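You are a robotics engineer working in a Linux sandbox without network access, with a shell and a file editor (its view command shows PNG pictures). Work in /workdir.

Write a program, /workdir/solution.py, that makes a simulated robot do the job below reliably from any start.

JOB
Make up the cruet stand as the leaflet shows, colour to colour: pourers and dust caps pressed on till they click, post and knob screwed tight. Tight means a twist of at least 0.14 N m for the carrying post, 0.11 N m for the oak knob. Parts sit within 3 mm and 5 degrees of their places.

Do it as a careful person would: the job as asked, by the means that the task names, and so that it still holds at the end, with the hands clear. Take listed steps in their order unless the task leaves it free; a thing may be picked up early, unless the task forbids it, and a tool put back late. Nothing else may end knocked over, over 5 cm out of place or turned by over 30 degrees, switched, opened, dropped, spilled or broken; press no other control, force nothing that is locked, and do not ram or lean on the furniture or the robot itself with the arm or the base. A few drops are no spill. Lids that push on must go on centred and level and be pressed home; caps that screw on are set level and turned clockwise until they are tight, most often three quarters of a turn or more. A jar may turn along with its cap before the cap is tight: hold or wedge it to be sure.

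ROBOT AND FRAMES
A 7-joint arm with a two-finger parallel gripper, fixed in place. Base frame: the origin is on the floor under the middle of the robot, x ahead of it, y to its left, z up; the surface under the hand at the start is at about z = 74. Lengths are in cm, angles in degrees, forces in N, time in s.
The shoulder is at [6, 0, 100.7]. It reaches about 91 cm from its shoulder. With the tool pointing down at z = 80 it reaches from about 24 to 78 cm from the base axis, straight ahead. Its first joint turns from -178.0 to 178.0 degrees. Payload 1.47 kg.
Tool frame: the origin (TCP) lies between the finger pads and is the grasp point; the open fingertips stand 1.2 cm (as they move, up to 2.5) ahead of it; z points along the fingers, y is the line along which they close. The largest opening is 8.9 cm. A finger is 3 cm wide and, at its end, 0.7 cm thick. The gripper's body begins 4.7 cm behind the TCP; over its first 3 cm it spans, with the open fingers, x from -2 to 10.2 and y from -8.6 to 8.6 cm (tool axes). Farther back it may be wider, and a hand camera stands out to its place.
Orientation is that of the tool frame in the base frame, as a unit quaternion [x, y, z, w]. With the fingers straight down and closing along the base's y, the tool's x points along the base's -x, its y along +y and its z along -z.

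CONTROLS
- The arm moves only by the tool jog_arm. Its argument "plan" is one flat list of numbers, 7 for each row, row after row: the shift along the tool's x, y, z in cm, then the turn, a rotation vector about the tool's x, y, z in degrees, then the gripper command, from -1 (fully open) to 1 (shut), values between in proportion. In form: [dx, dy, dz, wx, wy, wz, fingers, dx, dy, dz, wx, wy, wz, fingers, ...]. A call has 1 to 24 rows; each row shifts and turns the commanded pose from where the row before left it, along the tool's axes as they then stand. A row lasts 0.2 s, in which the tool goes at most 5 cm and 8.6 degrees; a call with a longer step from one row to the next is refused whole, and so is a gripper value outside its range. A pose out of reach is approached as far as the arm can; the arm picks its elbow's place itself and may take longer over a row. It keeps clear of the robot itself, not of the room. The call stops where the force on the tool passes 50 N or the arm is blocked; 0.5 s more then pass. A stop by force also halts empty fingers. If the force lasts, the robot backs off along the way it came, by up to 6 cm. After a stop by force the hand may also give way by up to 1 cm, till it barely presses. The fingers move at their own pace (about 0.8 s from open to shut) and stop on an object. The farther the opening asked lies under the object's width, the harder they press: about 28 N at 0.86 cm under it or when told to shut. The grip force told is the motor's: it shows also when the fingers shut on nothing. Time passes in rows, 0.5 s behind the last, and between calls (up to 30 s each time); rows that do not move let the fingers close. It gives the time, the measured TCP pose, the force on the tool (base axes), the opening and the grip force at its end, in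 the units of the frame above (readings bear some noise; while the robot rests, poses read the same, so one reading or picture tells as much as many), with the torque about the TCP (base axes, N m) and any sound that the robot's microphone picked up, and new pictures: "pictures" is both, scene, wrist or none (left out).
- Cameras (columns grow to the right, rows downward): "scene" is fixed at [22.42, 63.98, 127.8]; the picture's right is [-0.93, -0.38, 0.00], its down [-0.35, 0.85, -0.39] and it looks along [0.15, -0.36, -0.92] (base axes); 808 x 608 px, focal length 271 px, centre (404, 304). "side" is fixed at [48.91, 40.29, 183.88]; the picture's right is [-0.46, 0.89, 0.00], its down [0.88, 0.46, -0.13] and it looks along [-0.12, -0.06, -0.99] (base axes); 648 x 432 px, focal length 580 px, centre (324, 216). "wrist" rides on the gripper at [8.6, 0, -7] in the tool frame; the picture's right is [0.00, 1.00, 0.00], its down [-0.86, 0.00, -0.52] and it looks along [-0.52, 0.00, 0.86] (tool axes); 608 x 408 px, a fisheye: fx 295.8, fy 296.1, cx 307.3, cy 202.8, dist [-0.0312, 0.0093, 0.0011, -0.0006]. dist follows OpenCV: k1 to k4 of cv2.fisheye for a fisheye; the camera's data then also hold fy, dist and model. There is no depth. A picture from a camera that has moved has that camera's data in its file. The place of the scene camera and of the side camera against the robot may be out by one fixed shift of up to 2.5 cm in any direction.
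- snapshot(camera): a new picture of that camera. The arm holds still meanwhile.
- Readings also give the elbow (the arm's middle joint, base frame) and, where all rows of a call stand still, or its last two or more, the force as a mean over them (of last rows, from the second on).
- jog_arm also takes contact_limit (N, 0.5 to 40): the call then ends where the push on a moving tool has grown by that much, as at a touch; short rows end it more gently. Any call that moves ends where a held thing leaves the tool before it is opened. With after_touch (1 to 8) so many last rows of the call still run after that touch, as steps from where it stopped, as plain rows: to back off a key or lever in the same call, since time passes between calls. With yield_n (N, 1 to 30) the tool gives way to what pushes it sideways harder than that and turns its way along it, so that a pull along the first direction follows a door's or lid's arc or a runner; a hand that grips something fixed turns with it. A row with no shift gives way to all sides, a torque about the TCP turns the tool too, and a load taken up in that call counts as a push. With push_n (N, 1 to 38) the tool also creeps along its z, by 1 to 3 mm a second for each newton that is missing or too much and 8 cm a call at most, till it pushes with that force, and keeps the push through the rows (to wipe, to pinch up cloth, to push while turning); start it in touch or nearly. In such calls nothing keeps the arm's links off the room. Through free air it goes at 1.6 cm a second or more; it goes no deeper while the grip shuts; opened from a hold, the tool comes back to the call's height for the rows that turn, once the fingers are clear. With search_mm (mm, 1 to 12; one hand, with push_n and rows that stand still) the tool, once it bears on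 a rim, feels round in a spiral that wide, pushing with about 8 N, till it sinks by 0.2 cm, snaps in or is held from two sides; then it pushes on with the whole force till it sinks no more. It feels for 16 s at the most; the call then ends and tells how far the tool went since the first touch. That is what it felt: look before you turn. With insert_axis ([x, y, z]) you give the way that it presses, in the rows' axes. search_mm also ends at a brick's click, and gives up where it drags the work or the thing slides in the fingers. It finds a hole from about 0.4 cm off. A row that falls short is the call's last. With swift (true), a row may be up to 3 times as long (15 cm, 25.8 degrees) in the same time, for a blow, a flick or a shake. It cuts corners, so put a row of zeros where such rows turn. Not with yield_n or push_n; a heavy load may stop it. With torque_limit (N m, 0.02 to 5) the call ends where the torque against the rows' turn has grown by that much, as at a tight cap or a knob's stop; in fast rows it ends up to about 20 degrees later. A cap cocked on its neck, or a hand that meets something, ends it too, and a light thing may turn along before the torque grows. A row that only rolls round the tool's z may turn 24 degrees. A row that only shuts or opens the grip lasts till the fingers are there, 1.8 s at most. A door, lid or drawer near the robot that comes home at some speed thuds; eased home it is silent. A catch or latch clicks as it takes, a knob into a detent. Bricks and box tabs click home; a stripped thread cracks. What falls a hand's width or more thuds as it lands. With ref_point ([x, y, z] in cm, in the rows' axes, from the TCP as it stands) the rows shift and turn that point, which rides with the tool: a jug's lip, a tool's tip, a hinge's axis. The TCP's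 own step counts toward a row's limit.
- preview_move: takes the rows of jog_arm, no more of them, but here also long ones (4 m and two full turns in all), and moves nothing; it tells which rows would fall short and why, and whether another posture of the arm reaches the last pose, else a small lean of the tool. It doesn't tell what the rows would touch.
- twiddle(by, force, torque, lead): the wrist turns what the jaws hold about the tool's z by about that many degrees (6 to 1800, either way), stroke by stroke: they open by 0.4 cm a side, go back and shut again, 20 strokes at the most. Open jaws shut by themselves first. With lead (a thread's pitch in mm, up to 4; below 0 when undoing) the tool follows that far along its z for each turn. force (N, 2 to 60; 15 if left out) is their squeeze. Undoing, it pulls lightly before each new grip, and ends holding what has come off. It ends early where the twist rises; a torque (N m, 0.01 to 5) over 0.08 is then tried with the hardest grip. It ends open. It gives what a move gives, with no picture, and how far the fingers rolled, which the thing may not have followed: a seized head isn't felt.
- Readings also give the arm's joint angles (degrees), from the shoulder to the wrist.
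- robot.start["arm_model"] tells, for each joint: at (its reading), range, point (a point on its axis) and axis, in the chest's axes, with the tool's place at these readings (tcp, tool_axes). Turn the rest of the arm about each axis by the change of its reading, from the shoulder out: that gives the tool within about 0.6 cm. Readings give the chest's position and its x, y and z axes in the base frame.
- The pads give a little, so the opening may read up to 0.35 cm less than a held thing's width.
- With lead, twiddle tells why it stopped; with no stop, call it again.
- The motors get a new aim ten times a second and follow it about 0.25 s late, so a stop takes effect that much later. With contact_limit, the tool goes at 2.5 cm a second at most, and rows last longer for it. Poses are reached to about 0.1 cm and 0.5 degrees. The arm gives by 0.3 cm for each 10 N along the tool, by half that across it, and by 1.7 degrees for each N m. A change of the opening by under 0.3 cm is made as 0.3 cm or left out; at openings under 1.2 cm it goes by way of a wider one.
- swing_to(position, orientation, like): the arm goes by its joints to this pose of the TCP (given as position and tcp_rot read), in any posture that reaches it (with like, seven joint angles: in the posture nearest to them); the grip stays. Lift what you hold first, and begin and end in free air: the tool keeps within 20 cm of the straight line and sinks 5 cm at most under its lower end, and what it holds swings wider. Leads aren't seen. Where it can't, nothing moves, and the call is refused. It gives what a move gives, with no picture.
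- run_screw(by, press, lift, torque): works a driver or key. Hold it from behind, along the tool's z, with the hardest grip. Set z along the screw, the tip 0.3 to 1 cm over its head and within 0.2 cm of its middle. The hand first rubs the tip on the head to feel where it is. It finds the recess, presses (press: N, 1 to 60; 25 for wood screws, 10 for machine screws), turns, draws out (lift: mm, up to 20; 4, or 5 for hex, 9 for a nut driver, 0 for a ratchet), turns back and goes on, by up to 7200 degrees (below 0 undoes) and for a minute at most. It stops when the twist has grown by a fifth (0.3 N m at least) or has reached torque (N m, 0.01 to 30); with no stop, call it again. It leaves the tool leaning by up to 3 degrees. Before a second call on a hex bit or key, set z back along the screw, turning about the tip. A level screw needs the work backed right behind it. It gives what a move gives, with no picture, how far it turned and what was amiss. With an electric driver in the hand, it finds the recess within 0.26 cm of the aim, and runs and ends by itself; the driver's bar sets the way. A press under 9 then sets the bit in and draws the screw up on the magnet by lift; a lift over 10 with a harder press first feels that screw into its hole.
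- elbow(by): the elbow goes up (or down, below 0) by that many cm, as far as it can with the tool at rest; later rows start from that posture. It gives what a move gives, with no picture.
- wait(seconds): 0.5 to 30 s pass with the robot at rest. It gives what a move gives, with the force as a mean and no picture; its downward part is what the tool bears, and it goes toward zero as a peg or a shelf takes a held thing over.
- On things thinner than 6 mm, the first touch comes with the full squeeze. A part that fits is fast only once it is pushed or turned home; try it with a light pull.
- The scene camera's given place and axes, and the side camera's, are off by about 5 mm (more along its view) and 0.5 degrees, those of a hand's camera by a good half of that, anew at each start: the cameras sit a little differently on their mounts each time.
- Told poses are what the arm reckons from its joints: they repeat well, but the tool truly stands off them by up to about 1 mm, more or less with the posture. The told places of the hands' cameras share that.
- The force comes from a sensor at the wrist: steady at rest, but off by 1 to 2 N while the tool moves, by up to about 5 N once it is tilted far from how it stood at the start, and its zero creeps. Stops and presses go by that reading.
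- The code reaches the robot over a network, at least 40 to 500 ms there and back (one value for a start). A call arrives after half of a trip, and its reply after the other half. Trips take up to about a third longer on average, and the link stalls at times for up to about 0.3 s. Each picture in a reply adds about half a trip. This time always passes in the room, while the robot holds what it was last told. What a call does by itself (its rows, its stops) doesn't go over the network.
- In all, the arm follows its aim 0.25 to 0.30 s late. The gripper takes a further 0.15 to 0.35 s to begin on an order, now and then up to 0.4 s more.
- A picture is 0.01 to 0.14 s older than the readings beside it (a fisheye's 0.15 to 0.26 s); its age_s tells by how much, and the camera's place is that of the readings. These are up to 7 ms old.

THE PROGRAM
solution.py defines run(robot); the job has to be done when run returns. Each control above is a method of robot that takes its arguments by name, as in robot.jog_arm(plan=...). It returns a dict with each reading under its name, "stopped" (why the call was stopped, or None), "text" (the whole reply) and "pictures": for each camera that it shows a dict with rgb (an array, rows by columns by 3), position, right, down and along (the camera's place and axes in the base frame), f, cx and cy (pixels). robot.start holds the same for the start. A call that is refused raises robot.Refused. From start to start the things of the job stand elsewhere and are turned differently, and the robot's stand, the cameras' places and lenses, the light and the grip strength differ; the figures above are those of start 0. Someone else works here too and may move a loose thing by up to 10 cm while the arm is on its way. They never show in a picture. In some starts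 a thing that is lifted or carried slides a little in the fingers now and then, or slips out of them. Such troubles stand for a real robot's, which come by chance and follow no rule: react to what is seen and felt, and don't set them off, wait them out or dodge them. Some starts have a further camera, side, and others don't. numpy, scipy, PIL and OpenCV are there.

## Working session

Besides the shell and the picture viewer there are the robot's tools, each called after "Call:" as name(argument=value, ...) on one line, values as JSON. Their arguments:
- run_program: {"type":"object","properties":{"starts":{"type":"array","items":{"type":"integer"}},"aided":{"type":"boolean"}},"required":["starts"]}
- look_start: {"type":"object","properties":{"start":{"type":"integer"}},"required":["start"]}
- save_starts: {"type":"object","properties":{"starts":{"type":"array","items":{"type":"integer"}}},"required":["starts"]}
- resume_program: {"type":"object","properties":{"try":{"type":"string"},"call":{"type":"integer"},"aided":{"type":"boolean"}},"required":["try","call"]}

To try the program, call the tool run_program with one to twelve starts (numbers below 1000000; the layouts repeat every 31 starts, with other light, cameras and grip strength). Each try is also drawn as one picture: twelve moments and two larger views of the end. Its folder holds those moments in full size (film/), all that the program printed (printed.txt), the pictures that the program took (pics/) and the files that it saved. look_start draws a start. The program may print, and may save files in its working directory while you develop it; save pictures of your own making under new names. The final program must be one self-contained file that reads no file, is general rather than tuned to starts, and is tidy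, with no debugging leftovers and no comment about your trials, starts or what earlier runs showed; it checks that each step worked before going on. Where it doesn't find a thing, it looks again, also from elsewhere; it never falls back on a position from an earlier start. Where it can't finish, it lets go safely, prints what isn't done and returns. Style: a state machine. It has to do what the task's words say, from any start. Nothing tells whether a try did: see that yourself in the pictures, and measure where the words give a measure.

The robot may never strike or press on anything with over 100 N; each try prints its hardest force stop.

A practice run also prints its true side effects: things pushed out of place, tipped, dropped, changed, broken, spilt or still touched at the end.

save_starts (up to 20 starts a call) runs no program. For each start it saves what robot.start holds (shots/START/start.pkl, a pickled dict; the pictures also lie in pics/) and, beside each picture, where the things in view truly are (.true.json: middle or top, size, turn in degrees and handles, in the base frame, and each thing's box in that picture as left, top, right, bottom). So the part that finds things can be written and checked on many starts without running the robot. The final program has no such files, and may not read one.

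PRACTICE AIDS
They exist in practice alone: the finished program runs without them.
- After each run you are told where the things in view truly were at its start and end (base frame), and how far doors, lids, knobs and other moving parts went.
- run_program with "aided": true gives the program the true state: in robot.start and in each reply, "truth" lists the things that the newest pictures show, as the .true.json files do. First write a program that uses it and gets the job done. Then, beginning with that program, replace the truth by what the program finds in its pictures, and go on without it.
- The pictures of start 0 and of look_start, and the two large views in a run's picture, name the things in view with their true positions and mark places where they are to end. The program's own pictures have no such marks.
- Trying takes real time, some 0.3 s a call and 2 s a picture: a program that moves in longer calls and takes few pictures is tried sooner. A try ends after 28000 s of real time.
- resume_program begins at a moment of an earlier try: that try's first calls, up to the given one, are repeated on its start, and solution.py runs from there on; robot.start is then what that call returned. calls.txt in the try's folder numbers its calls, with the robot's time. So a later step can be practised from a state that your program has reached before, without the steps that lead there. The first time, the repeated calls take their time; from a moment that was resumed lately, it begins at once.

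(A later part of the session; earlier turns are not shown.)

```bash
cd /workdir && ls && wc -l src/*.py && cat build.sh ed.py && cat src/a_head.py src/b_vision.py
```

```text
bias.py
build.sh
cal.py
dbg.py
dev.py
dims.py
ed.py
exp1.py
fix0.npy
fix3.npy
fixes.pkl
held.py
leaf.py
lib0.py
maps.pkl
mkfix.py
offline.py
pics
resume.py
runs
shots
sm.py
solution.py
src
start0
stats.py
tmp
tools.py
   44 src/a_head.py
  188 src/b_vision.py
  161 src/c_parts.py
  124 src/d_room.py
  150 src/e_table.py
  101 src/f_arm.py
  423 src/g_job.py
 1191 total
#!/bin/bash
cd /workdir; cat src/[a-z]_*.py $1 > solution.py; python -c "import ast;ast.parse(open('/workdir/solution.py').read())"; wc -l solution.py
def sub(f,a,b):
    f='/workdir/src/'+f; s=open(f).read(); assert s.count(a)==1,(f,a,s.count(a)); open(f,'w').write(s.replace(a,b))
def part(f,a,b,new):
    f='/workdir/src/'+f; s=open(f).read(); i=s.index(a); j=s.index(b,i) if b else len(s); open(f,'w').write(s[:i]+new+s[j:])
import itertools
import math
from collections import Counter
from dataclasses import dataclass

import cv2
import numpy as np
from scipy.ndimage import center_of_mass
from scipy.spatial.transform import Rotation

# Lengths are in cm, angles in degrees unless a name says otherwise.
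TABLE = 74.0
UP = np.array([0.0, 0.0, 1.0])
COLOURS = ("blue", "red", "yellow", "green")


def unit(v):
    return v / np.maximum(np.linalg.norm(v, axis=-1, keepdims=True), 1e-9)


def wrap(angle):
    return (angle + 180.0) % 360.0 - 180.0


def heading(angle):
    return np.array([math.cos(math.radians(angle)), math.sin(math.radians(angle)), 0.0])


def bearing(v):
    return math.degrees(math.atan2(v[1], v[0]))


def turn(vector):
    """The rotation matrix of a rotation vector in degrees."""
    return cv2.Rodrigues(np.radians(np.asarray(vector, float)))[0]


def at_height(point, z):
    return np.array([point[0], point[1], z], float)


def gap(a, b):
    """The distance between two points as seen from above."""
    return math.hypot(a[0] - b[0], a[1] - b[1])


# ---------------------------------------------------------------- pictures

# Hue at which a tint begins, is full, begins to fade and ends; least saturation.
TINTS = {
    "red": ((-24, -14, 11, 19), 0.38),
    "wood": ((12, 21, 35, 40), 0.26),
    "yellow": ((30, 35, 56, 66), 0.38),
    "green": ((66, 82, 135, 155), 0.24),
    "blue": ((190, 205, 240, 255), 0.28),
}


class View:
    """A picture of the hand camera, balanced so that the table is white."""

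    def __init__(self, picture, fix=np.zeros(6)):
        self.told_axes = np.array([picture[k] for k in ("right", "down", "along")], float).T
        self.told_origin = np.array(picture["position"], float)
        self.focal = np.array([picture["f"], picture.get("fy", picture["f"])], float)
        self.centre = np.array([picture["cx"], picture["cy"]], float)
        self.dist = picture.get("dist") if picture.get("model") == "fisheye" else None
        self.correct(fix)
        rgb = np.asarray(picture["rgb"], np.float32)[..., :3]
        some = rgb[::4, ::4].reshape(-1, 3)
        high, low = some.max(1), some.min(1)
        pale = some[(high > 90) & (high < 252) & (high - low < 0.27 * high)]
        if len(pale) > 200:
            white = np.median(pale[pale.max(1) >= np.percentile(pale.max(1), 30)], axis=0)
        else:
            white = np.full(3, 200, np.float32)
        self.rgb = cv2.GaussianBlur(rgb / white, (0, 0), 0.6)
        hue, self.saturation, self.value = cv2.split(cv2.cvtColor(self.rgb, cv2.COLOR_RGB2HSV))
        self.hue = (hue + 60) % 360 - 60
        self.maps = {}

    def correct(self, fix):
        """Applies the camera's shift and turn on its mount."""
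        self.origin = self.told_origin + self.told_axes @ fix[:3]
        self.axes = self.told_axes @ turn(fix[3:])

    def _bend(self, angle):
        k, s = self.dist, angle * angle
        return 1 + s * (k[0] + s * (k[1] + s * (k[2] + s * k[3])))

    def project(self, points):
        d = (points - self.origin) @ self.axes
        if self.dist is None:
            return self.centre + self.focal * d[..., :2] / np.maximum(d[..., 2:], 1e-3)
        off = np.maximum(np.hypot(d[..., :1], d[..., 1:2]), 1e-9)
        angle = np.minimum(np.arctan2(off, d[..., 2:]), 1.7)
        return self.centre + self.focal * d[..., :2] * angle * self._bend(angle) / off

    def ray(self, pixels):
        flat = (np.asarray(pixels, float) - self.centre) / self.focal
        if self.dist is None:
            return unit(np.concatenate([flat, np.ones_like(flat[..., :1])], -1)) @ self.axes.T
        angle = bent = np.linalg.norm(flat, axis=-1, keepdims=True)
        for _ in range(5):
            angle = bent / self._bend(angle)
        return np.concatenate([unit(flat) * np.sin(angle), np.cos(angle)], -1) @ self.axes.T

    def hit(self, pixels, z):
        """Where the pixels' rays meet the level z; far away for rays that don't."""
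        d = self.ray(pixels)
        return self.origin + d * (self.origin[2] - z) / np.maximum(-d[..., 2:], 1e-3)

    def scale(self, point):
        """Pixels for each cm at a point."""
        return self.focal[0] / np.linalg.norm(point - self.origin)

    def tint(self, name):
        """The saturation of the pixels that have this hue."""
        if name not in self.maps:
            a, b, c, d = TINTS[name][0]
            window = np.clip(np.minimum((self.hue - a) / (b - a), (d - self.hue) / (d - c)), 0, 1)
            self.maps[name] = self.saturation * window * np.clip((self.value - 0.08) / 0.08, 0, 1)
        return self.maps[name]

    @staticmethod
    def read(image, pixels):
        """Values at an array of pixels with two leading axes; NaN outside the picture."""
        pixels = pixels.astype(np.float32)
        return cv2.remap(image, pixels[..., 0], pixels[..., 1], cv2.INTER_LINEAR, borderValue=(math.nan,) * 3)


class Shape:
    """A round part, by its profile of (radius, height) corners, anticlockwise.

    A profile of two corners is a painted band on a larger body.
    """

    def __init__(self, *profile, count=48):
        self.profile = np.array(profile, float)
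        self.painted = len(profile) == 2
        self.middle = self.profile[:, 1].mean()
        self.radius = self.profile[:, 0].max()
        self.around = np.linspace(-math.pi, math.pi, count, endpoint=False)

    def outline(self, eye):
        """Points of the outline seen from eye, with their tangents and outward directions."""
        distance, towards = math.hypot(eye[0], eye[1]), math.atan2(eye[1], eye[0])
        corners, marks = self.profile, []
        steps = np.roll(corners, -1, 0) - corners
        along = unit(steps)
        normal = along[:, ::-1] * [1, -1]
        offset = normal[:, 1] * (eye[2] - corners[:, 1]) - normal[:, 0] * corners[:, 0]
        facing = normal[:, :1] * distance * np.cos(self.around) + offset[:, None] > 0
        for i, (r, z) in enumerate(corners):
            if self.painted:
                rim, out = facing[0], -along[i]
            else:
                rim, out = facing[i] != facing[i - 1], normal[i] + normal[i - 1]
            if r > 0 and (self.painted or np.dot(along[i], normal[i - 1]) < 0):
                marks += [(a, r, z, 1, 0, 0, *out) for a in self.around[rim]]
            if abs(offset[i]) < abs(normal[i, 0]) * distance and not (self.painted and i) and normal[i, 0] > 0:
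                edge = math.acos(-offset[i] / (normal[i, 0] * distance))
                length = np.linalg.norm(steps[i]) * math.sin(math.atan2(distance, abs(eye[2] - z)))
                count = round(length / self.radius * len(self.around) / (2 * math.pi))
                for share, a in itertools.product((np.arange(count) + 0.5) / max(count, 1), (edge, -edge)):
                    marks.append((a, *(corners[i] + share * steps[i]), 0, *along[i], *normal[i]))
        m = np.array(marks).reshape(-1, 8)
        c, s = np.cos(m[:, 0] + towards), np.sin(m[:, 0] + towards)
        return (np.stack([m[:, 1] * c, m[:, 1] * s, m[:, 2]], 1),
                np.stack([m[:, 4] * c - m[:, 3] * s, m[:, 4] * s + m[:, 3] * c, m[:, 5]], 1),
                np.stack([m[:, 6] * c, m[:, 6] * s, m[:, 7]], 1))


def find_edges(view, shape, tint, origin, axes, reach):
    """Looks across a shape's outline for where its tint ends.

    Gives the outline's points (in the shape's frame), their normals in the picture,
    the edges found, and for each whether it is a true edge.
    """
    points, tangents, outward = shape.outline((view.origin - origin) @ axes)
    if not len(points):
        return points, np.zeros((0, 2)), np.zeros((0, 2)), np.zeros(0, bool)
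    nudged = np.stack([points, points + 0.01 * tangents, points + 0.01 * outward])
    pixels, ahead, beyond = view.project(nudged @ axes.T + origin)
    normals = unit((ahead - pixels)[:, ::-1] * [1, -1])
    normals *= np.where(np.sum(normals * (beyond - pixels), 1) < 0, -1, 1)[:, None]

    def across(image, offsets):
        return view.read(image, pixels[:, None] + offsets[..., None] * normals[:, None])

    offsets = np.arange(-reach - 1, reach + 1.1, 0.5)
    values = across(view.tint(tint), offsets)
    fall = np.nan_to_num(values[:, :-4] - values[:, 4:])
    best = np.argmax(fall * np.exp(-0.5 * (offsets[2:-2] / (1.3 * reach)) ** 2), 1)
    rows, least = np.arange(len(points)), TINTS[tint][1]
    true = (fall[rows, best] > 0.3 * least) & (values[rows, best] > 0.8 * least)
    # The tint tells which edge it is; the plain colours tell where it lies.
    near = offsets[best + 2, None] + np.arange(-2.5, 3.1, 0.5)
    colours = np.nan_to_num(across(view.rgb, near))
    change = colours[:, 3:] - colours[:, :-3]
    steep = np.einsum("nkc,nc->nk", change, colours[:, 9] - colours[:, 2])
    weight = np.maximum(steep - 0.6 * steep.max(1, keepdims=True), 1e-9)
    shift = np.sum(weight * (near[:, :-3] + 0.75), 1) / weight.sum(1)
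    return points, normals, pixels + shift[:, None] * normals, true


def settle(scene, start, spread, reaches=(6, 3, 2)):
    """Fits parameters so that the outlines of scene(parameters) lie on the edges in the pictures.

    scene gives a list of (view, shape, tint, origin, axes); spread tells how far each parameter
    may be from its start. Returns the parameters and, for each outline, the share that was found.
    """
    start, spread = np.array(start, float), np.array(spread, float)
    values, free = start.copy(), np.flatnonzero(spread)

    def misses(trial):
        return [np.sum((view.project(e[0] @ axes.T + origin) - e[2]) * e[1], 1)
                for (view, _, _, origin, axes), e in zip(scene(trial), edges)]

    for reach in reaches:
        edges = [find_edges(*item, reach) for item in scene(values)]
        true = np.concatenate([e[3] for e in edges])
        miss = np.concatenate(misses(values))
        slope = np.stack([(np.concatenate(misses(values + 0.01 * np.eye(len(values))[i])) - miss) / 0.01
                          for i in free], 1) * spread[free]
        step, drift = np.zeros(len(free)), ((values - start)[free] / spread[free])
        for width in np.geomspace(reach, max(0.5, reach / 5), 5):
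            weight = 0.5 * true / (1 + ((miss + slope @ step) / width) ** 2) ** 2
            step = -np.linalg.solve(slope.T * weight @ slope + np.eye(len(free)), slope.T * weight @ miss + drift)
        values[free] += step * spread[free]
    found = [np.sum(e[3] * np.exp(-(m / 1.2) ** 2)) / max(len(m), 1) for m, e in zip(misses(values), edges)]
    return values, np.array(found)
```

```bash
cd /workdir && cat src/c_parts.py src/d_room.py
```

```text
# ---------------------------------------------------------------- the parts

BASE_TOP = TABLE + 2.9
WELLS = {"blue": (4.7, -4.7, 0), "red": (-4.7, -4.7, 0), "yellow": (4.7, 4.7, 0), "green": (-4.7, 4.7, 0)}
RING = Shape((3.39, 0), (2.84, 0))
LEVEL = np.eye(3)
LEAFLET_SLOPE = math.tan(math.radians(30))


@dataclass(frozen=True)
class Kind:
    """A sort of part. Heights are of its foot, or counted up from its foot."""

    name: str
    rest: float            # where it waits
    entry: float           # where it first meets the stand
    seat: float            # where it ends
    hold: float            # the fingertips when it is gripped
    width: float           # between the fingers
    body: tuple            # cylinders (radius, top) that cover it
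    shape: Shape = None    # its coloured or wooden piece
    area: tuple = None     # least and most of that piece that a camera sees, in cm2
    likeness: float = 0    # least share of that piece's outline to believe in it
    torque: float = 0      # N m to screw it home
    lead: float = 0        # of its thread, in mm
    clicks: bool = False


BALL = [(round(1.9 * math.sin(a), 3), 2.87 - 1.9 * math.cos(a)) for a in np.linspace(0, math.pi, 13)]
POST = Kind("post", 74.5, 78.2, 76.8, 16.5, 2.25, ((1.2, 19.0), (0.3, 20.4)), torque=0.2, lead=1.0)
CRUET = Kind("cruet", TABLE, 76.9, 75.2, 11.7, 2.25, ((2.45, 11.0), (1.3, 13.8)),
             Shape((2.41, 4.0), (2.42, 7.87)), (2, 70), 0.45)
COLLAR = Kind("collar", TABLE, 89.0, 86.4, 0.05, 3.92, ((2.0, 1.1),),
              Shape((1.27, 0.1), (1.97, 0.15), (2.02, 1.1), (1.25, 1.1)), (4, 16), 0.6)
POURER = Kind("pourer", 75.4, 89.0, 87.2, 1.8, 2.6, ((1.3, 3.3), (0.45, 7.2)),
              Shape((0, 2.0), (1.28, 2.0), (1.28, 2.85), (0, 2.85)), (0.8, 8), 0.35, clicks=True)
CAP = Kind("cap", TABLE, 94.4, 93.0, 0.5, 1.47, ((0.75, 1.8),),
           Shape((0, 0), (0.71, 0), (0.74, 1.62), (0.55, 1.82), (0, 1.82), count=32), (1.1, 4.5), 0.65, clicks=True)
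KNOB = Kind("knob", TABLE, 97.2, 96.0, 1.4, 3.8, ((1.9, 4.8),), Shape(*BALL), (7, 19), 0.6, torque=0.16, lead=0.7)
RACK = {"red": 0.0, "green": 4.5, "blue": 9.0, "yellow": 13.5, None: 18.8}


@dataclass(eq=False)
class Part:
    """One part; its colour is that of the well it belongs to."""

    kind: Kind
    colour: str = None
    foot: np.ndarray = None
    fitted: bool = False

    def __str__(self):
        return f"{self.kind.name} ({self.colour})" if self.colour else self.kind.name

    @property
    def tint(self):
        return "wood" if self.kind in (COLLAR, KNOB) else self.colour

    def item(self, view, foot, axes=LEVEL):
        return view, self.kind.shape, self.tint, foot, axes


def plan_grid(x, y, z):
    return np.stack([*np.meshgrid(x, y, indexing="ij"), np.full((len(x), len(y)), z)], -1)


def spot_base(view):
    """Looks for the four coloured rings; gives x, y and turn of the base, or None."""
    grid = plan_grid(np.arange(-60, 90, 0.4), np.arange(-75, 90, 0.4), BASE_TOP)
    pixels = view.project(grid)
    radius = np.hypot(*np.mgrid[-13:14, -13:14]) * 0.4
    ring, beside = abs(radius - 3.1) < 0.45, (abs(radius - 3.1) > 0.9) & (radius < 5.2)
    kernel = np.float32(ring / ring.sum() - beside / beside.sum())
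    likeness = {}
    for colour in COLOURS:
        tinted = np.clip(np.nan_to_num(view.read(view.tint(colour), pixels)) / TINTS[colour][1] * 2 - 0.7, 0, 1)
        likeness[colour] = np.clip(cv2.dilate(cv2.filter2D(tinted, -1, kernel), np.ones((3, 3))), 0, None) ** 0.5
    best, found = 0.47, None
    for yaw in range(-180, 180, 5):
        score = sum(np.roll(likeness[c], -np.round(turn(yaw * UP) @ WELLS[c] / 0.4).astype(int)[:2], (0, 1))
                    for c in COLOURS) / 4
        if score.max() > best:
            best, found = score.max(), np.array([*grid[np.unravel_index(score.argmax(), score.shape)][:2], yaw])
    return found


def rings(view, base):
    return [(view, RING, c, at_height(base, BASE_TOP) + turn(base[2] * UP) @ WELLS[c], LEVEL) for c in COLOURS]


def calibrate(views, base):
    """Finds the base and how the camera sits on its mount, from several views of the rings."""
    def scene(values):
        for view in views:
            view.correct(values[3:])
        return [item for view in views for item in rings(view, values[:3])]

    values, found = settle(scene, [*base, 0, 0, 0, 0, 0, 0], [1, 1, 3, 0.3, 0.3, 0.6, 0.3, 0.3, 0.3], (9, 6, 4, 2, 2))
    return values[:3], values[3:], found


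def locate(part, views, guess, spread=0.5, rise=0.0):
    """Fits an upright part near guess; gives its foot and the share of its outline in each view."""
    reach = min(max(spread * max(view.scale(guess) for view in views), 3), 10)
    place, found = settle(lambda p: [part.item(view, p) for view in views], guess, [spread, spread, rise],
                          (reach, 0.6 * reach, 2))
    return place, found


def spot(part, view, plausible):
    """All places where the picture seems to show this part waiting, with how well it fits."""
    kind, tint = part.kind, view.tint(part.tint)
    count, labels, boxes, _ = cv2.connectedComponentsWithStats(np.uint8(tint > TINTS[part.tint][1]))
    places = []
    for label in range(1, count):
        left, top, width, height, area = boxes[label]
        if not 12 <= area <= 25000:
            continue
        window = np.s_[top:top + height, left:left + width]
        weight = np.float32(labels[window] == label)
        if kind.shape.painted:
            weight = np.maximum(weight * tint[window] - 0.8 * np.percentile(tint[window][weight > 0], 95), 0)
        pixel = np.array(center_of_mass(weight))[::-1] + (left, top)
        middle = view.hit(pixel, kind.rest + kind.shape.middle)
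        if kind.shape.painted:
            middle = middle + 0.8 * kind.shape.radius * unit(at_height(middle - view.origin, 0))
        if kind.area[0] < area / view.scale(middle) ** 2 < kind.area[1] and plausible(middle):
            foot, found = locate(part, [view], at_height(middle, kind.rest), 0.5 * kind.shape.radius)
            places.append((found[0], foot))
    return places


def spot_leaflet(views, base):
    """Finds the leaning plane on which the views agree about print; gives its foot's middle and its bearing."""
    inks = []
    for view in views:
        dark = view.rgb.min(2)
        paper = cv2.morphologyEx(dark, cv2.MORPH_CLOSE, np.ones((21, 21)))
        ink = np.clip((0.88 - dark / np.maximum(paper, 0.1)) / 0.3, 0, 1) * (paper > 0.6)
        inks.append(cv2.GaussianBlur(np.float32(ink), (0, 0), 1.5))
    eye, pixels = views[0].origin, np.argwhere(inks[0] > 0.5)[:, ::-1]
    ground = views[0].hit(pixels, TABLE)[:, :2]
    pixels = pixels[(np.linalg.norm(ground - base[:2], axis=1) > 13) & (np.linalg.norm(ground, axis=1) > 64)]
    rays = views[0].ray(pixels[::len(pixels) // 500 + 1])
    planes = []
    for angle in bearing(base) + np.arange(-60, 61, 2.0):
        normal = heading(angle) - LEAFLET_SLOPE * UP
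        depths = base[:2] @ normal[:2] + np.arange(8, 45, 0.7)
        points = eye + rays * ((depths[:, None] - (eye - TABLE * UP) @ normal) / np.maximum(rays @ normal, 1e-3))[..., None]
        agreement = sum(np.nan_to_num(np.minimum(view.read(ink, view.project(points)), 0.6) - 0.3)
                        for view, ink in zip(views[1:], inks[1:]))
        planes += zip(np.sum(agreement * (points[..., 2] > TABLE + 2), 1), depths, itertools.repeat(angle))
    _, depth, angle = max(planes)
    foot, left = at_height(depth * heading(angle), TABLE), heading(angle + 90)
    sideways = base[:2] @ left[:2] + np.arange(-45, 45, 0.25)
    sheet = foot + sideways[:, None, None] * left + np.arange(2, 22, 0.25)[:, None] * (UP + LEAFLET_SLOPE * heading(angle))
    shared = np.sort([np.nan_to_num(view.read(ink, view.project(sheet))) for view, ink in zip(views, inks)], 0)[-2]
    printed = np.convolve(np.minimum(np.mean(shared > 0.3, 1), 0.12), np.ones(160), "same")
    return foot + left * np.mean(sideways[printed >= 0.96 * printed.max()]), angle


# ---------------------------------------------------------------- room to move in
# A pose is (x, y, z, twist, pitch). At twist 0 the camera is on the side away from the
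# shoulder; pitch tips the fingers towards the camera's side.

SHOULDER = np.array([6.0, 0.0, 100.7])
UPPER_ARM, FOREARM, STRETCH = 29.8, 35.1, 63.9
MAST, MAST_RADIUS = np.array([-10.5, 16.5]), 3.0
MAST_AZIMUTH = 105     # further left, the forearm passes the robot's mast only with the elbow swung right
OPEN = 8.88


def azimuth(points):
    points = np.asarray(points, float)
    return np.degrees(np.arctan2(points[..., 1] - SHOULDER[1], points[..., 0] - SHOULDER[0]))


def pose_at(point, twist=0.0, pitch=0.0):
    return np.array([*point[:3], twist, pitch], float)


def raised(pose, by):
    return pose + [0, 0, by, 0, 0]


def tool_axes(poses):
    yaw, pitch = np.radians(azimuth(poses) - poses[..., 3]), np.radians(poses[..., 4:5])
    level = np.stack([np.cos(yaw), np.sin(yaw), 0 * yaw], -1)
    return np.stack([level * np.cos(pitch) + UP * np.sin(pitch), np.cross(-UP, level),
                     level * np.sin(pitch) - UP * np.cos(pitch)], -1)


def between(a, b, step):
    """Poses from a (left out) to b, at most step cm and 8 degrees apart."""
    angle = abs(b[3] - a[3]) + abs(b[4] - a[4]) + 1.3 * abs(wrap(azimuth(b) - azimuth(a)))
    count = max(1, math.ceil(np.linalg.norm(b[:3] - a[:3]) / step), math.ceil(angle / 8.0))
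    return a + np.outer(np.arange(1, count + 1) / count, b - a)


def hand_balls(width):
    """Balls (x, y, z, radius) in the tool's frame that cover the hand."""
    half = width / 2
    tip = math.sqrt(5.7 ** 2 - (half - 0.8) ** 2) - 3.18
    balls = [(9.2, 0, -7.6, 2.4), (6.3, 0, -10.5, 1.5), (0, 0, -10.5, 3.8), (0, 0, -14.5, 4.6),
             (-4.5, 0, -14.5, 3.0), (0, 0, -20, 4.8), (0, 0, -25, 5.0)]
    for s in (1, -1):
        balls += [(0, 1.8 * s, -6.9, 2.3), (0, s * (half + 2.4), -5.6, 2.0), (0, s * (half / 2 + 3.6), -9, 1.8),
                  (0, s * (half + 1.0), tip - 3.6, 1.6), (0, s * (half + 0.45), tip - 0.5, 0.55)]
        balls += [(x, s * (half + 0.45), tip - back, 0.55) for x in (-1, 1) for back in (0.5, 1.7)]
    return np.array(balls, float)


def block(centre, radius, top, half=(0, 0), yaw=0):
    """An obstacle: an upright cylinder, or a box with half sides."""
    return (centre[0], centre[1], radius, top, *half, math.cos(math.radians(yaw)), math.sin(math.radians(yaw)))


def distance(blocks, points):
    """From each point to the nearest block."""
    x, y, radius, top, half_x, half_y, c, s = np.array(blocks, np.float32).reshape(-1, 8).T
    points = points.astype(np.float32)
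    dx, dy = points[..., :1] - x, points[..., 1:2] - y
    u, v = np.maximum(abs(dx * c + dy * s) - half_x, 0), np.maximum(abs(dy * c - dx * s) - half_y, 0)
    aside, above = np.maximum(np.sqrt(u * u + v * v) - radius, 0), np.maximum(points[..., 2:] - top, 0)
    return np.sqrt(np.min(aside * aside + above * above, -1, initial=1e4))


class Space:
    """Tells how much room the arm has, with its opening and its load, and finds ways."""

    def __init__(self, blocks, walls, width, load=()):
        self.blocks, self.walls = np.array(blocks), walls
        self.hand = hand_balls(width)
        self.load = np.array(load, float).reshape(-1, 4)

    def room(self, poses):
        """The least clearance at each pose; negative where the pose is out of reach."""
        axes, tcp = tool_axes(poses), poses[:, :3]
        along, out = axes[:, :, 2], at_height(-SHOULDER, 0) + tcp * [1, 1, 0]
        wrist = tcp - 24.7 * along - 7.6 * unit(out - along * np.sum(out * along, 1, keepdims=True))
        span = np.linalg.norm(wrist - SHOULDER, axis=1, keepdims=True)
        line = (wrist - SHOULDER) / span
        part = (span ** 2 + UPPER_ARM ** 2 - FOREARM ** 2) / (2 * span)
        elbow = SHOULDER + part * line + np.sqrt(np.maximum(UPPER_ARM ** 2 - part ** 2, 0)) * unit(UP - line * line[:, 2:])
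        balls = np.vstack([self.hand, self.load])
        centres = np.concatenate([tcp[:, None] + balls[:, :3] @ axes.transpose(0, 2, 1),
                                  wrist[:, None] + np.linspace(0, 0.84, 7)[:, None] * (elbow - wrist)[:, None]], 1)
        radii = np.concatenate([balls[:, 3], [6.0] + [5.2] * 6])
        clearance = np.min(np.minimum(distance(self.blocks, centres), self.walls(centres)) - radii, 1)
        mast = np.linalg.norm(centres[:, :len(balls), :2] - MAST, axis=2) - MAST_RADIUS - balls[:, 3]
        clearance = np.minimum(clearance, mast.min(1))
        return np.where((span[:, 0] < STRETCH) & (np.linalg.norm(out, axis=1) > 20), clearance, -9.0)

    def way(self, start, goal, height_cost=0.0):
        """The corners of a clear way from start to goal, or None."""
        ends = np.array([start, goal])
        tight = self.room(ends)

        def clear(pairs):
            runs = [between(a, b, 2.0) for a, b in pairs]
            poses = np.vstack(runs)
            need = np.min(tight + 0.15 * np.linalg.norm(poses[:, None, :3] - ends[:, :3], axis=2), 1, initial=2.0)
            spare = self.room(poses) - need
            return np.minimum.reduceat(spare, np.cumsum([0] + [len(r) for r in runs[:-1]])) > -0.15

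        def cost(a, b):
            length = np.linalg.norm(b[..., :3] - a[..., :3], axis=-1) + 0.5 * abs(b[..., 3] - a[..., 3]) / 8
            return length * (1 + height_cost * ((a[..., 2] + b[..., 2]) / 2 - TABLE))

        sides = []
        for end in ends:
            out, left = heading(azimuth(end)), heading(azimuth(end) + 90)
            levels = [z for z in {end[2], *ends[:, 2], end[2] + 3, end[2] + 8, 101, 107, 115} if z >= end[2]]
            corners = [pose_at(at_height(end[:3] + a * out + b * left, z), *end[3:])
                       for a in (0, 7, -7, -16, -27) for b in (0, 10, -10) for z in levels]
            sides.append(np.array(corners)[clear([(end, c) for c in corners])])
        first, last = sides
        order = np.argsort(cost(start, first)[:, None] + cost(first[:, None], last) + cost(last, goal), axis=None)
        for batch in np.array_split(order, len(order) // 25 + 1):
            pairs = [(first[i // len(last)], last[i % len(last)]) for i in batch]
            for pair in itertools.compress(pairs, clear(pairs) if pairs else ()):
                return [*pair, goal]
        return None
```

```bash
cd /workdir && cat src/e_table.py src/f_arm.py
```

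```text
# ---------------------------------------------------------------- what is on the table

class Table:
    """Where the base, the rack, the leaflet and the parts are, as last seen."""

    def __init__(self):
        self.base = self.rack = self.leaflet = None
        self.sides = (0.0, 0.0)
        self.parts = [Part(POST), *(Part(kind, c) for kind in (CRUET, COLLAR, POURER, CAP) for c in COLOURS), Part(KNOB)]
        self.held = None

    def of(self, kind, colour=None):
        return next(p for p in self.parts if p.kind is kind and p.colour == colour)

    def waiting(self, *kinds):
        return [p for p in self.parts if p.kind in kinds and not p.fitted and p is not self.held]

    def column(self, part):
        """The part and all others that belong over the same spot of the base."""
        return [p for p in self.parts if p is part or (p.fitted and p.colour == part.colour)]

    def place_for(self, part):
        well = turn(self.base[2] * UP) @ WELLS[part.colour] if part.colour else 0
        return at_height(self.base, part.kind.seat) + well

    def blocks(self, skip=(), rack=True):
        blocks = [block(self.base, 0, BASE_TOP, (8.7, 8.7), self.base[2])]
        if rack and self.rack is not None:
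            blocks.append(block(self.rack + 9.5 * heading(self.rack[2]), 0, 77.1, (12.1, 2.8), self.rack[2]))
        return blocks + [block(p.foot, radius, p.foot[2] + top) for p in self.parts for radius, top in p.kind.body
                         if p.foot is not None and p is not self.held and p not in skip]

    def walls(self, points):
        """From each point to the leaflet or the wall behind it."""
        foot, angle = self.leaflet
        depth, aside = (points - foot) @ heading(angle), (points - foot) @ heading(angle + 90)
        before = ((points[..., 2] - TABLE) * LEAFLET_SLOPE - depth) / math.hypot(1, LEAFLET_SLOPE)
        sheet = np.hypot(np.maximum(before, 0), np.maximum(abs(aside) - 22.5, 0))
        return np.minimum(sheet, 18 - depth)

    def bounds(self, points):
        """The same, with the two ends of the work place."""
        aside = (points - self.leaflet[0]) @ heading(self.leaflet[1] + 90)
        return np.min([self.walls(points), aside - self.sides[0], self.sides[1] - aside], 0)

    def space(self, width, load=(), skip=(), rack=True):
        return Space(self.blocks(skip, rack), self.bounds, width, load)

    def shows(self, view, point, skip=(), rack=True):
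        """Whether a point is within reach and no known thing hides it."""
        sight = point + np.arange(0, 25, 0.7)[:, None] * unit(view.origin - point)
        return (20 < gap(point, SHOULDER) < 92 and self.walls(sight[:6]).min() > 0
                and distance(self.blocks(skip, rack), sight).min() > 0)

    def move_base(self, base):
        """Takes the base's new place and, if it has really moved, that of all that stands on it."""
        moved = gap(base, self.base) > 0.4 or abs(wrap(base[2] - self.base[2])) > 3
        for part in self.parts:
            if part.fitted and moved:
                arm = part.foot - at_height(self.base, 0)
                part.foot = at_height(base, 0) + turn((base[2] - self.base[2]) * UP) @ arm
        self.base = base

    def see_base(self, view):
        """Checks the base's place in a picture; tells whether it was seen."""
        for attempt in range(2):
            guess = spot_base(view) if attempt else self.base
            if guess is not None:
                base, found = settle(lambda p: rings(view, p), guess, [0.5, 0.5, 2], (7, 4, 2) if attempt else (4, 2, 2))
                if np.sort(found)[-3:].mean() > 0.3:
                    self.move_base(base)
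                    return True
        return False

    def see_rack(self, views):
        """Finds the rack, and so the post, by the row of pourers; tells whether it was seen."""
        pourers = [p for p in self.waiting(POURER) if p.foot is None or p.foot[2] == POURER.rest]
        inside = pourers + self.waiting(POST)

        def slot(rack, part):
            return at_height(rack + RACK[part.colour] * heading(rack[2]), part.kind.rest)

        def fit(guess):
            rack, found = settle(lambda r: [p.item(v, slot(r, p)) for p in pourers for v in views], guess, [0.4, 0.4, 2], (4, 2))
            return np.sort(found.reshape(len(pourers), -1))[:, -2:].mean(), rack

        score, rack = fit(self.rack) if self.rack is not None else (0, None)
        for view in views if score < POURER.likeness else ():
            seen = [(RACK[p.colour], foot) for p in pourers
                    for found, foot in spot(p, view, lambda point: self.shows(view, point, inside, False)) if found > 0.25]
            for (a, first), (b, second) in itertools.product(seen, seen):
                if (b > a or len(pourers) == 1) and abs(gap(first, second) - (b - a)) < 0.6:
                    yaw = bearing(second - first) if b > a else self.rack[2]
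                    score, rack = max((score, rack), fit(at_height(first - a * heading(yaw), yaw)), key=lambda f: f[0])
            if score > 1.3 * POURER.likeness:
                break
        if score >= POURER.likeness:
            self.rack = rack
            for part in inside:
                part.foot = slot(rack, part)
        return score >= POURER.likeness

    def see_part(self, part, views, near=None):
        """Searches the pictures for a loose part, anywhere or near a point; tells whether it was seen."""
        places = []
        for view in views:
            def plausible(point):
                return ((near is None or gap(point, near) < 14) and self.shows(view, point, [part])
                        and all(gap(point, foot) > 0.8 for _, foot in places))

            for found, foot in spot(part, view, plausible):
                if found > 0.8 * part.kind.likeness:
                    foot, found = locate(part, views, foot, 0.3)
                    places.append((np.sort(found)[-2:].mean(), foot))
        places = [(score - 0.01 * max(gap(foot, self.base) - 25, 0), foot) for score, foot in places
                  if score > part.kind.likeness]
        if places:
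            part.foot = max(places, key=lambda place: place[0])[1]
        return bool(places)

    def identify(self, views):
        """Finds the parts whose places aren't known, the large ones first."""
        for kind in (CRUET, POURER, KNOB, COLLAR, CAP):
            for part in self.waiting(kind):
                if part.foot is None:
                    self.see_rack(views) if kind is POURER else self.see_part(part, views)

    def fence(self, margin):
        """Widens the work place to this margin beyond the outermost parts."""
        foot, angle = self.leaflet
        aside = (np.array([SHOULDER] + [p.foot for p in self.parts if p.foot is not None]) - foot) @ heading(angle + 90)
        self.sides = (min(self.sides[0], aside.min() - margin), max(self.sides[1], aside.max() + margin))

    def update(self, view):
        """Follows the loose parts in a new picture; gives those that it shows."""
        seen = []
        for part in self.waiting(CRUET, KNOB, COLLAR, CAP):
            if part.foot is None:
                continue
            foot, found = locate(part, [view], part.foot)
            if found[0] > part.kind.likeness:
                if np.linalg.norm(foot - view.origin) < 30 or gap(foot, part.foot) > 0.5:
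                    part.foot = foot
                seen.append(part)
        for part in self.waiting(CRUET, KNOB, COLLAR, CAP):
            if part not in seen and part.foot is not None and self.see_part(part, [view], part.foot):
                seen.append(part)
        return seen


# ---------------------------------------------------------------- the arm

class Arm:
    """Moves the hand through poses and keeps the latest readings."""

    def __init__(self, robot):
        self.robot = robot
        self.fingers = -1.0
        self.fix = np.zeros(6)
        self.heard = ""
        self.elbow_right = False
        self.take(robot.start)

    def take(self, reply):
        self.reply = reply
        self.position = np.array(reply["position"], float)
        self.axes = Rotation.from_quat(reply["tcp_rot"]).as_matrix()
        self.width = reply["width"]
        self.joints = np.array(reply["joint angles"], float)
        self.heard += str(reply.get("heard") or "")
        self.fell_short = "out of reach" in reply["text"]
        twist = azimuth(self.position) - bearing(self.axes[:, 1]) - 90
        pitch = math.degrees(math.asin(self.axes[2, 0]))
        self.pose = pose_at(self.position, self.joints[6] + wrap(twist - self.joints[6]), pitch)
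        return reply

    def jog(self, rows, pictures="none", **options):
        """Runs rows of six numbers; tells whether they ran to their end."""
        for begin in range(0, len(rows), 24):
            plan = [float(v) for row in rows[begin:begin + 24] for v in (*row, self.fingers)]
            shown = pictures if begin + 24 >= len(rows) else "none"
            if self.take(self.robot.jog_arm(plan=plan, pictures=shown, **options))["stopped"] or self.fell_short:
                return False
        return True

    def follow(self, corners, step=4.0, rest=0, **options):
        """Goes straight from corner to corner, then rests for some rows."""
        rows, pose, place, axes = [], self.pose, self.position, self.axes
        for corner in corners:
            if rows and np.allclose(corner, pose):
                continue
            rows += [np.zeros(6)] * bool(rows)
            for pose in between(pose, corner, step):
                then = tool_axes(pose)
                rows.append([*(pose[:3] - place) @ axes, *Rotation.from_matrix(axes.T @ then).as_rotvec(degrees=True)])
                place, axes = pose[:3], then
        return self.jog(rows + [np.zeros(6)] * rest, **options)

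    def trim(self, pose, tip=np.zeros(3), within=0.05):
        """Corrects the pose until a point that rides with the tool is in its place."""
        for _ in range(3):
            miss = pose[:3] + tool_axes(pose) @ tip - self.position - self.axes @ tip
            if np.linalg.norm(miss[:2]) < within and abs(miss[2]) < 2 * within:
                break
            self.jog([[*miss @ self.axes, 0, 0, 0], np.zeros(6)])

    def set_fingers(self, width, now=True):
        self.fingers = float(np.clip(1 - 2 * width / OPEN, -1, 1))
        if now:
            self.jog([np.zeros(6)])

    def bear_down(self, most):
        """Presses straight down in small steps, up to a force; tells whether something clicked."""
        start = self.position
        for _ in range(14):
            if "snap" in self.heard or self.reply["ft_force"][2] > most or self.position[2] < start[2] - 0.6:
                break
            step = at_height(start - self.position, -0.2)
            self.jog([[*step @ self.axes / 2, 0, 0, 0]] * 2 + [np.zeros(6)])
        return "snap" in self.heard

    def ease(self):
        """Backs off until the hand no longer presses down."""
        start = self.position
        for _ in range(4):
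            push = self.reply["ft_force"][2]
            if push < 4 or self.position[2] > start[2] + 0.1:
                break
            self.jog([[*at_height(start - self.position, 0.035 * push) @ self.axes, 0, 0, 0], np.zeros(6)])

    def look(self):
        """The picture that came with the last move, or a new one."""
        pictures = self.reply.pop("pictures", None) or {}
        if "wrist" not in pictures:
            pictures = self.robot.snapshot(camera="wrist")["pictures"]
        return View(pictures["wrist"], self.fix)

    def swing_elbow(self, right=False):
        """Brings the elbow upright, or out to the right; the hand must be in free air."""
        like = np.array([azimuth(self.position), self.joints[1], 0, self.joints[3], 0, self.joints[5], self.pose[3]])
        if right:
            like[1] = 45
            like += (-45, 0, 80, 0, -45, 0, 10)
        self.elbow_right = right
        try:
            self.take(self.robot.swing_to(position=self.reply["position"], orientation=self.reply["tcp_rot"],
                                          like=like.tolist()))
        except self.robot.Refused:
            self.take(self.robot.elbow(by=15))
```

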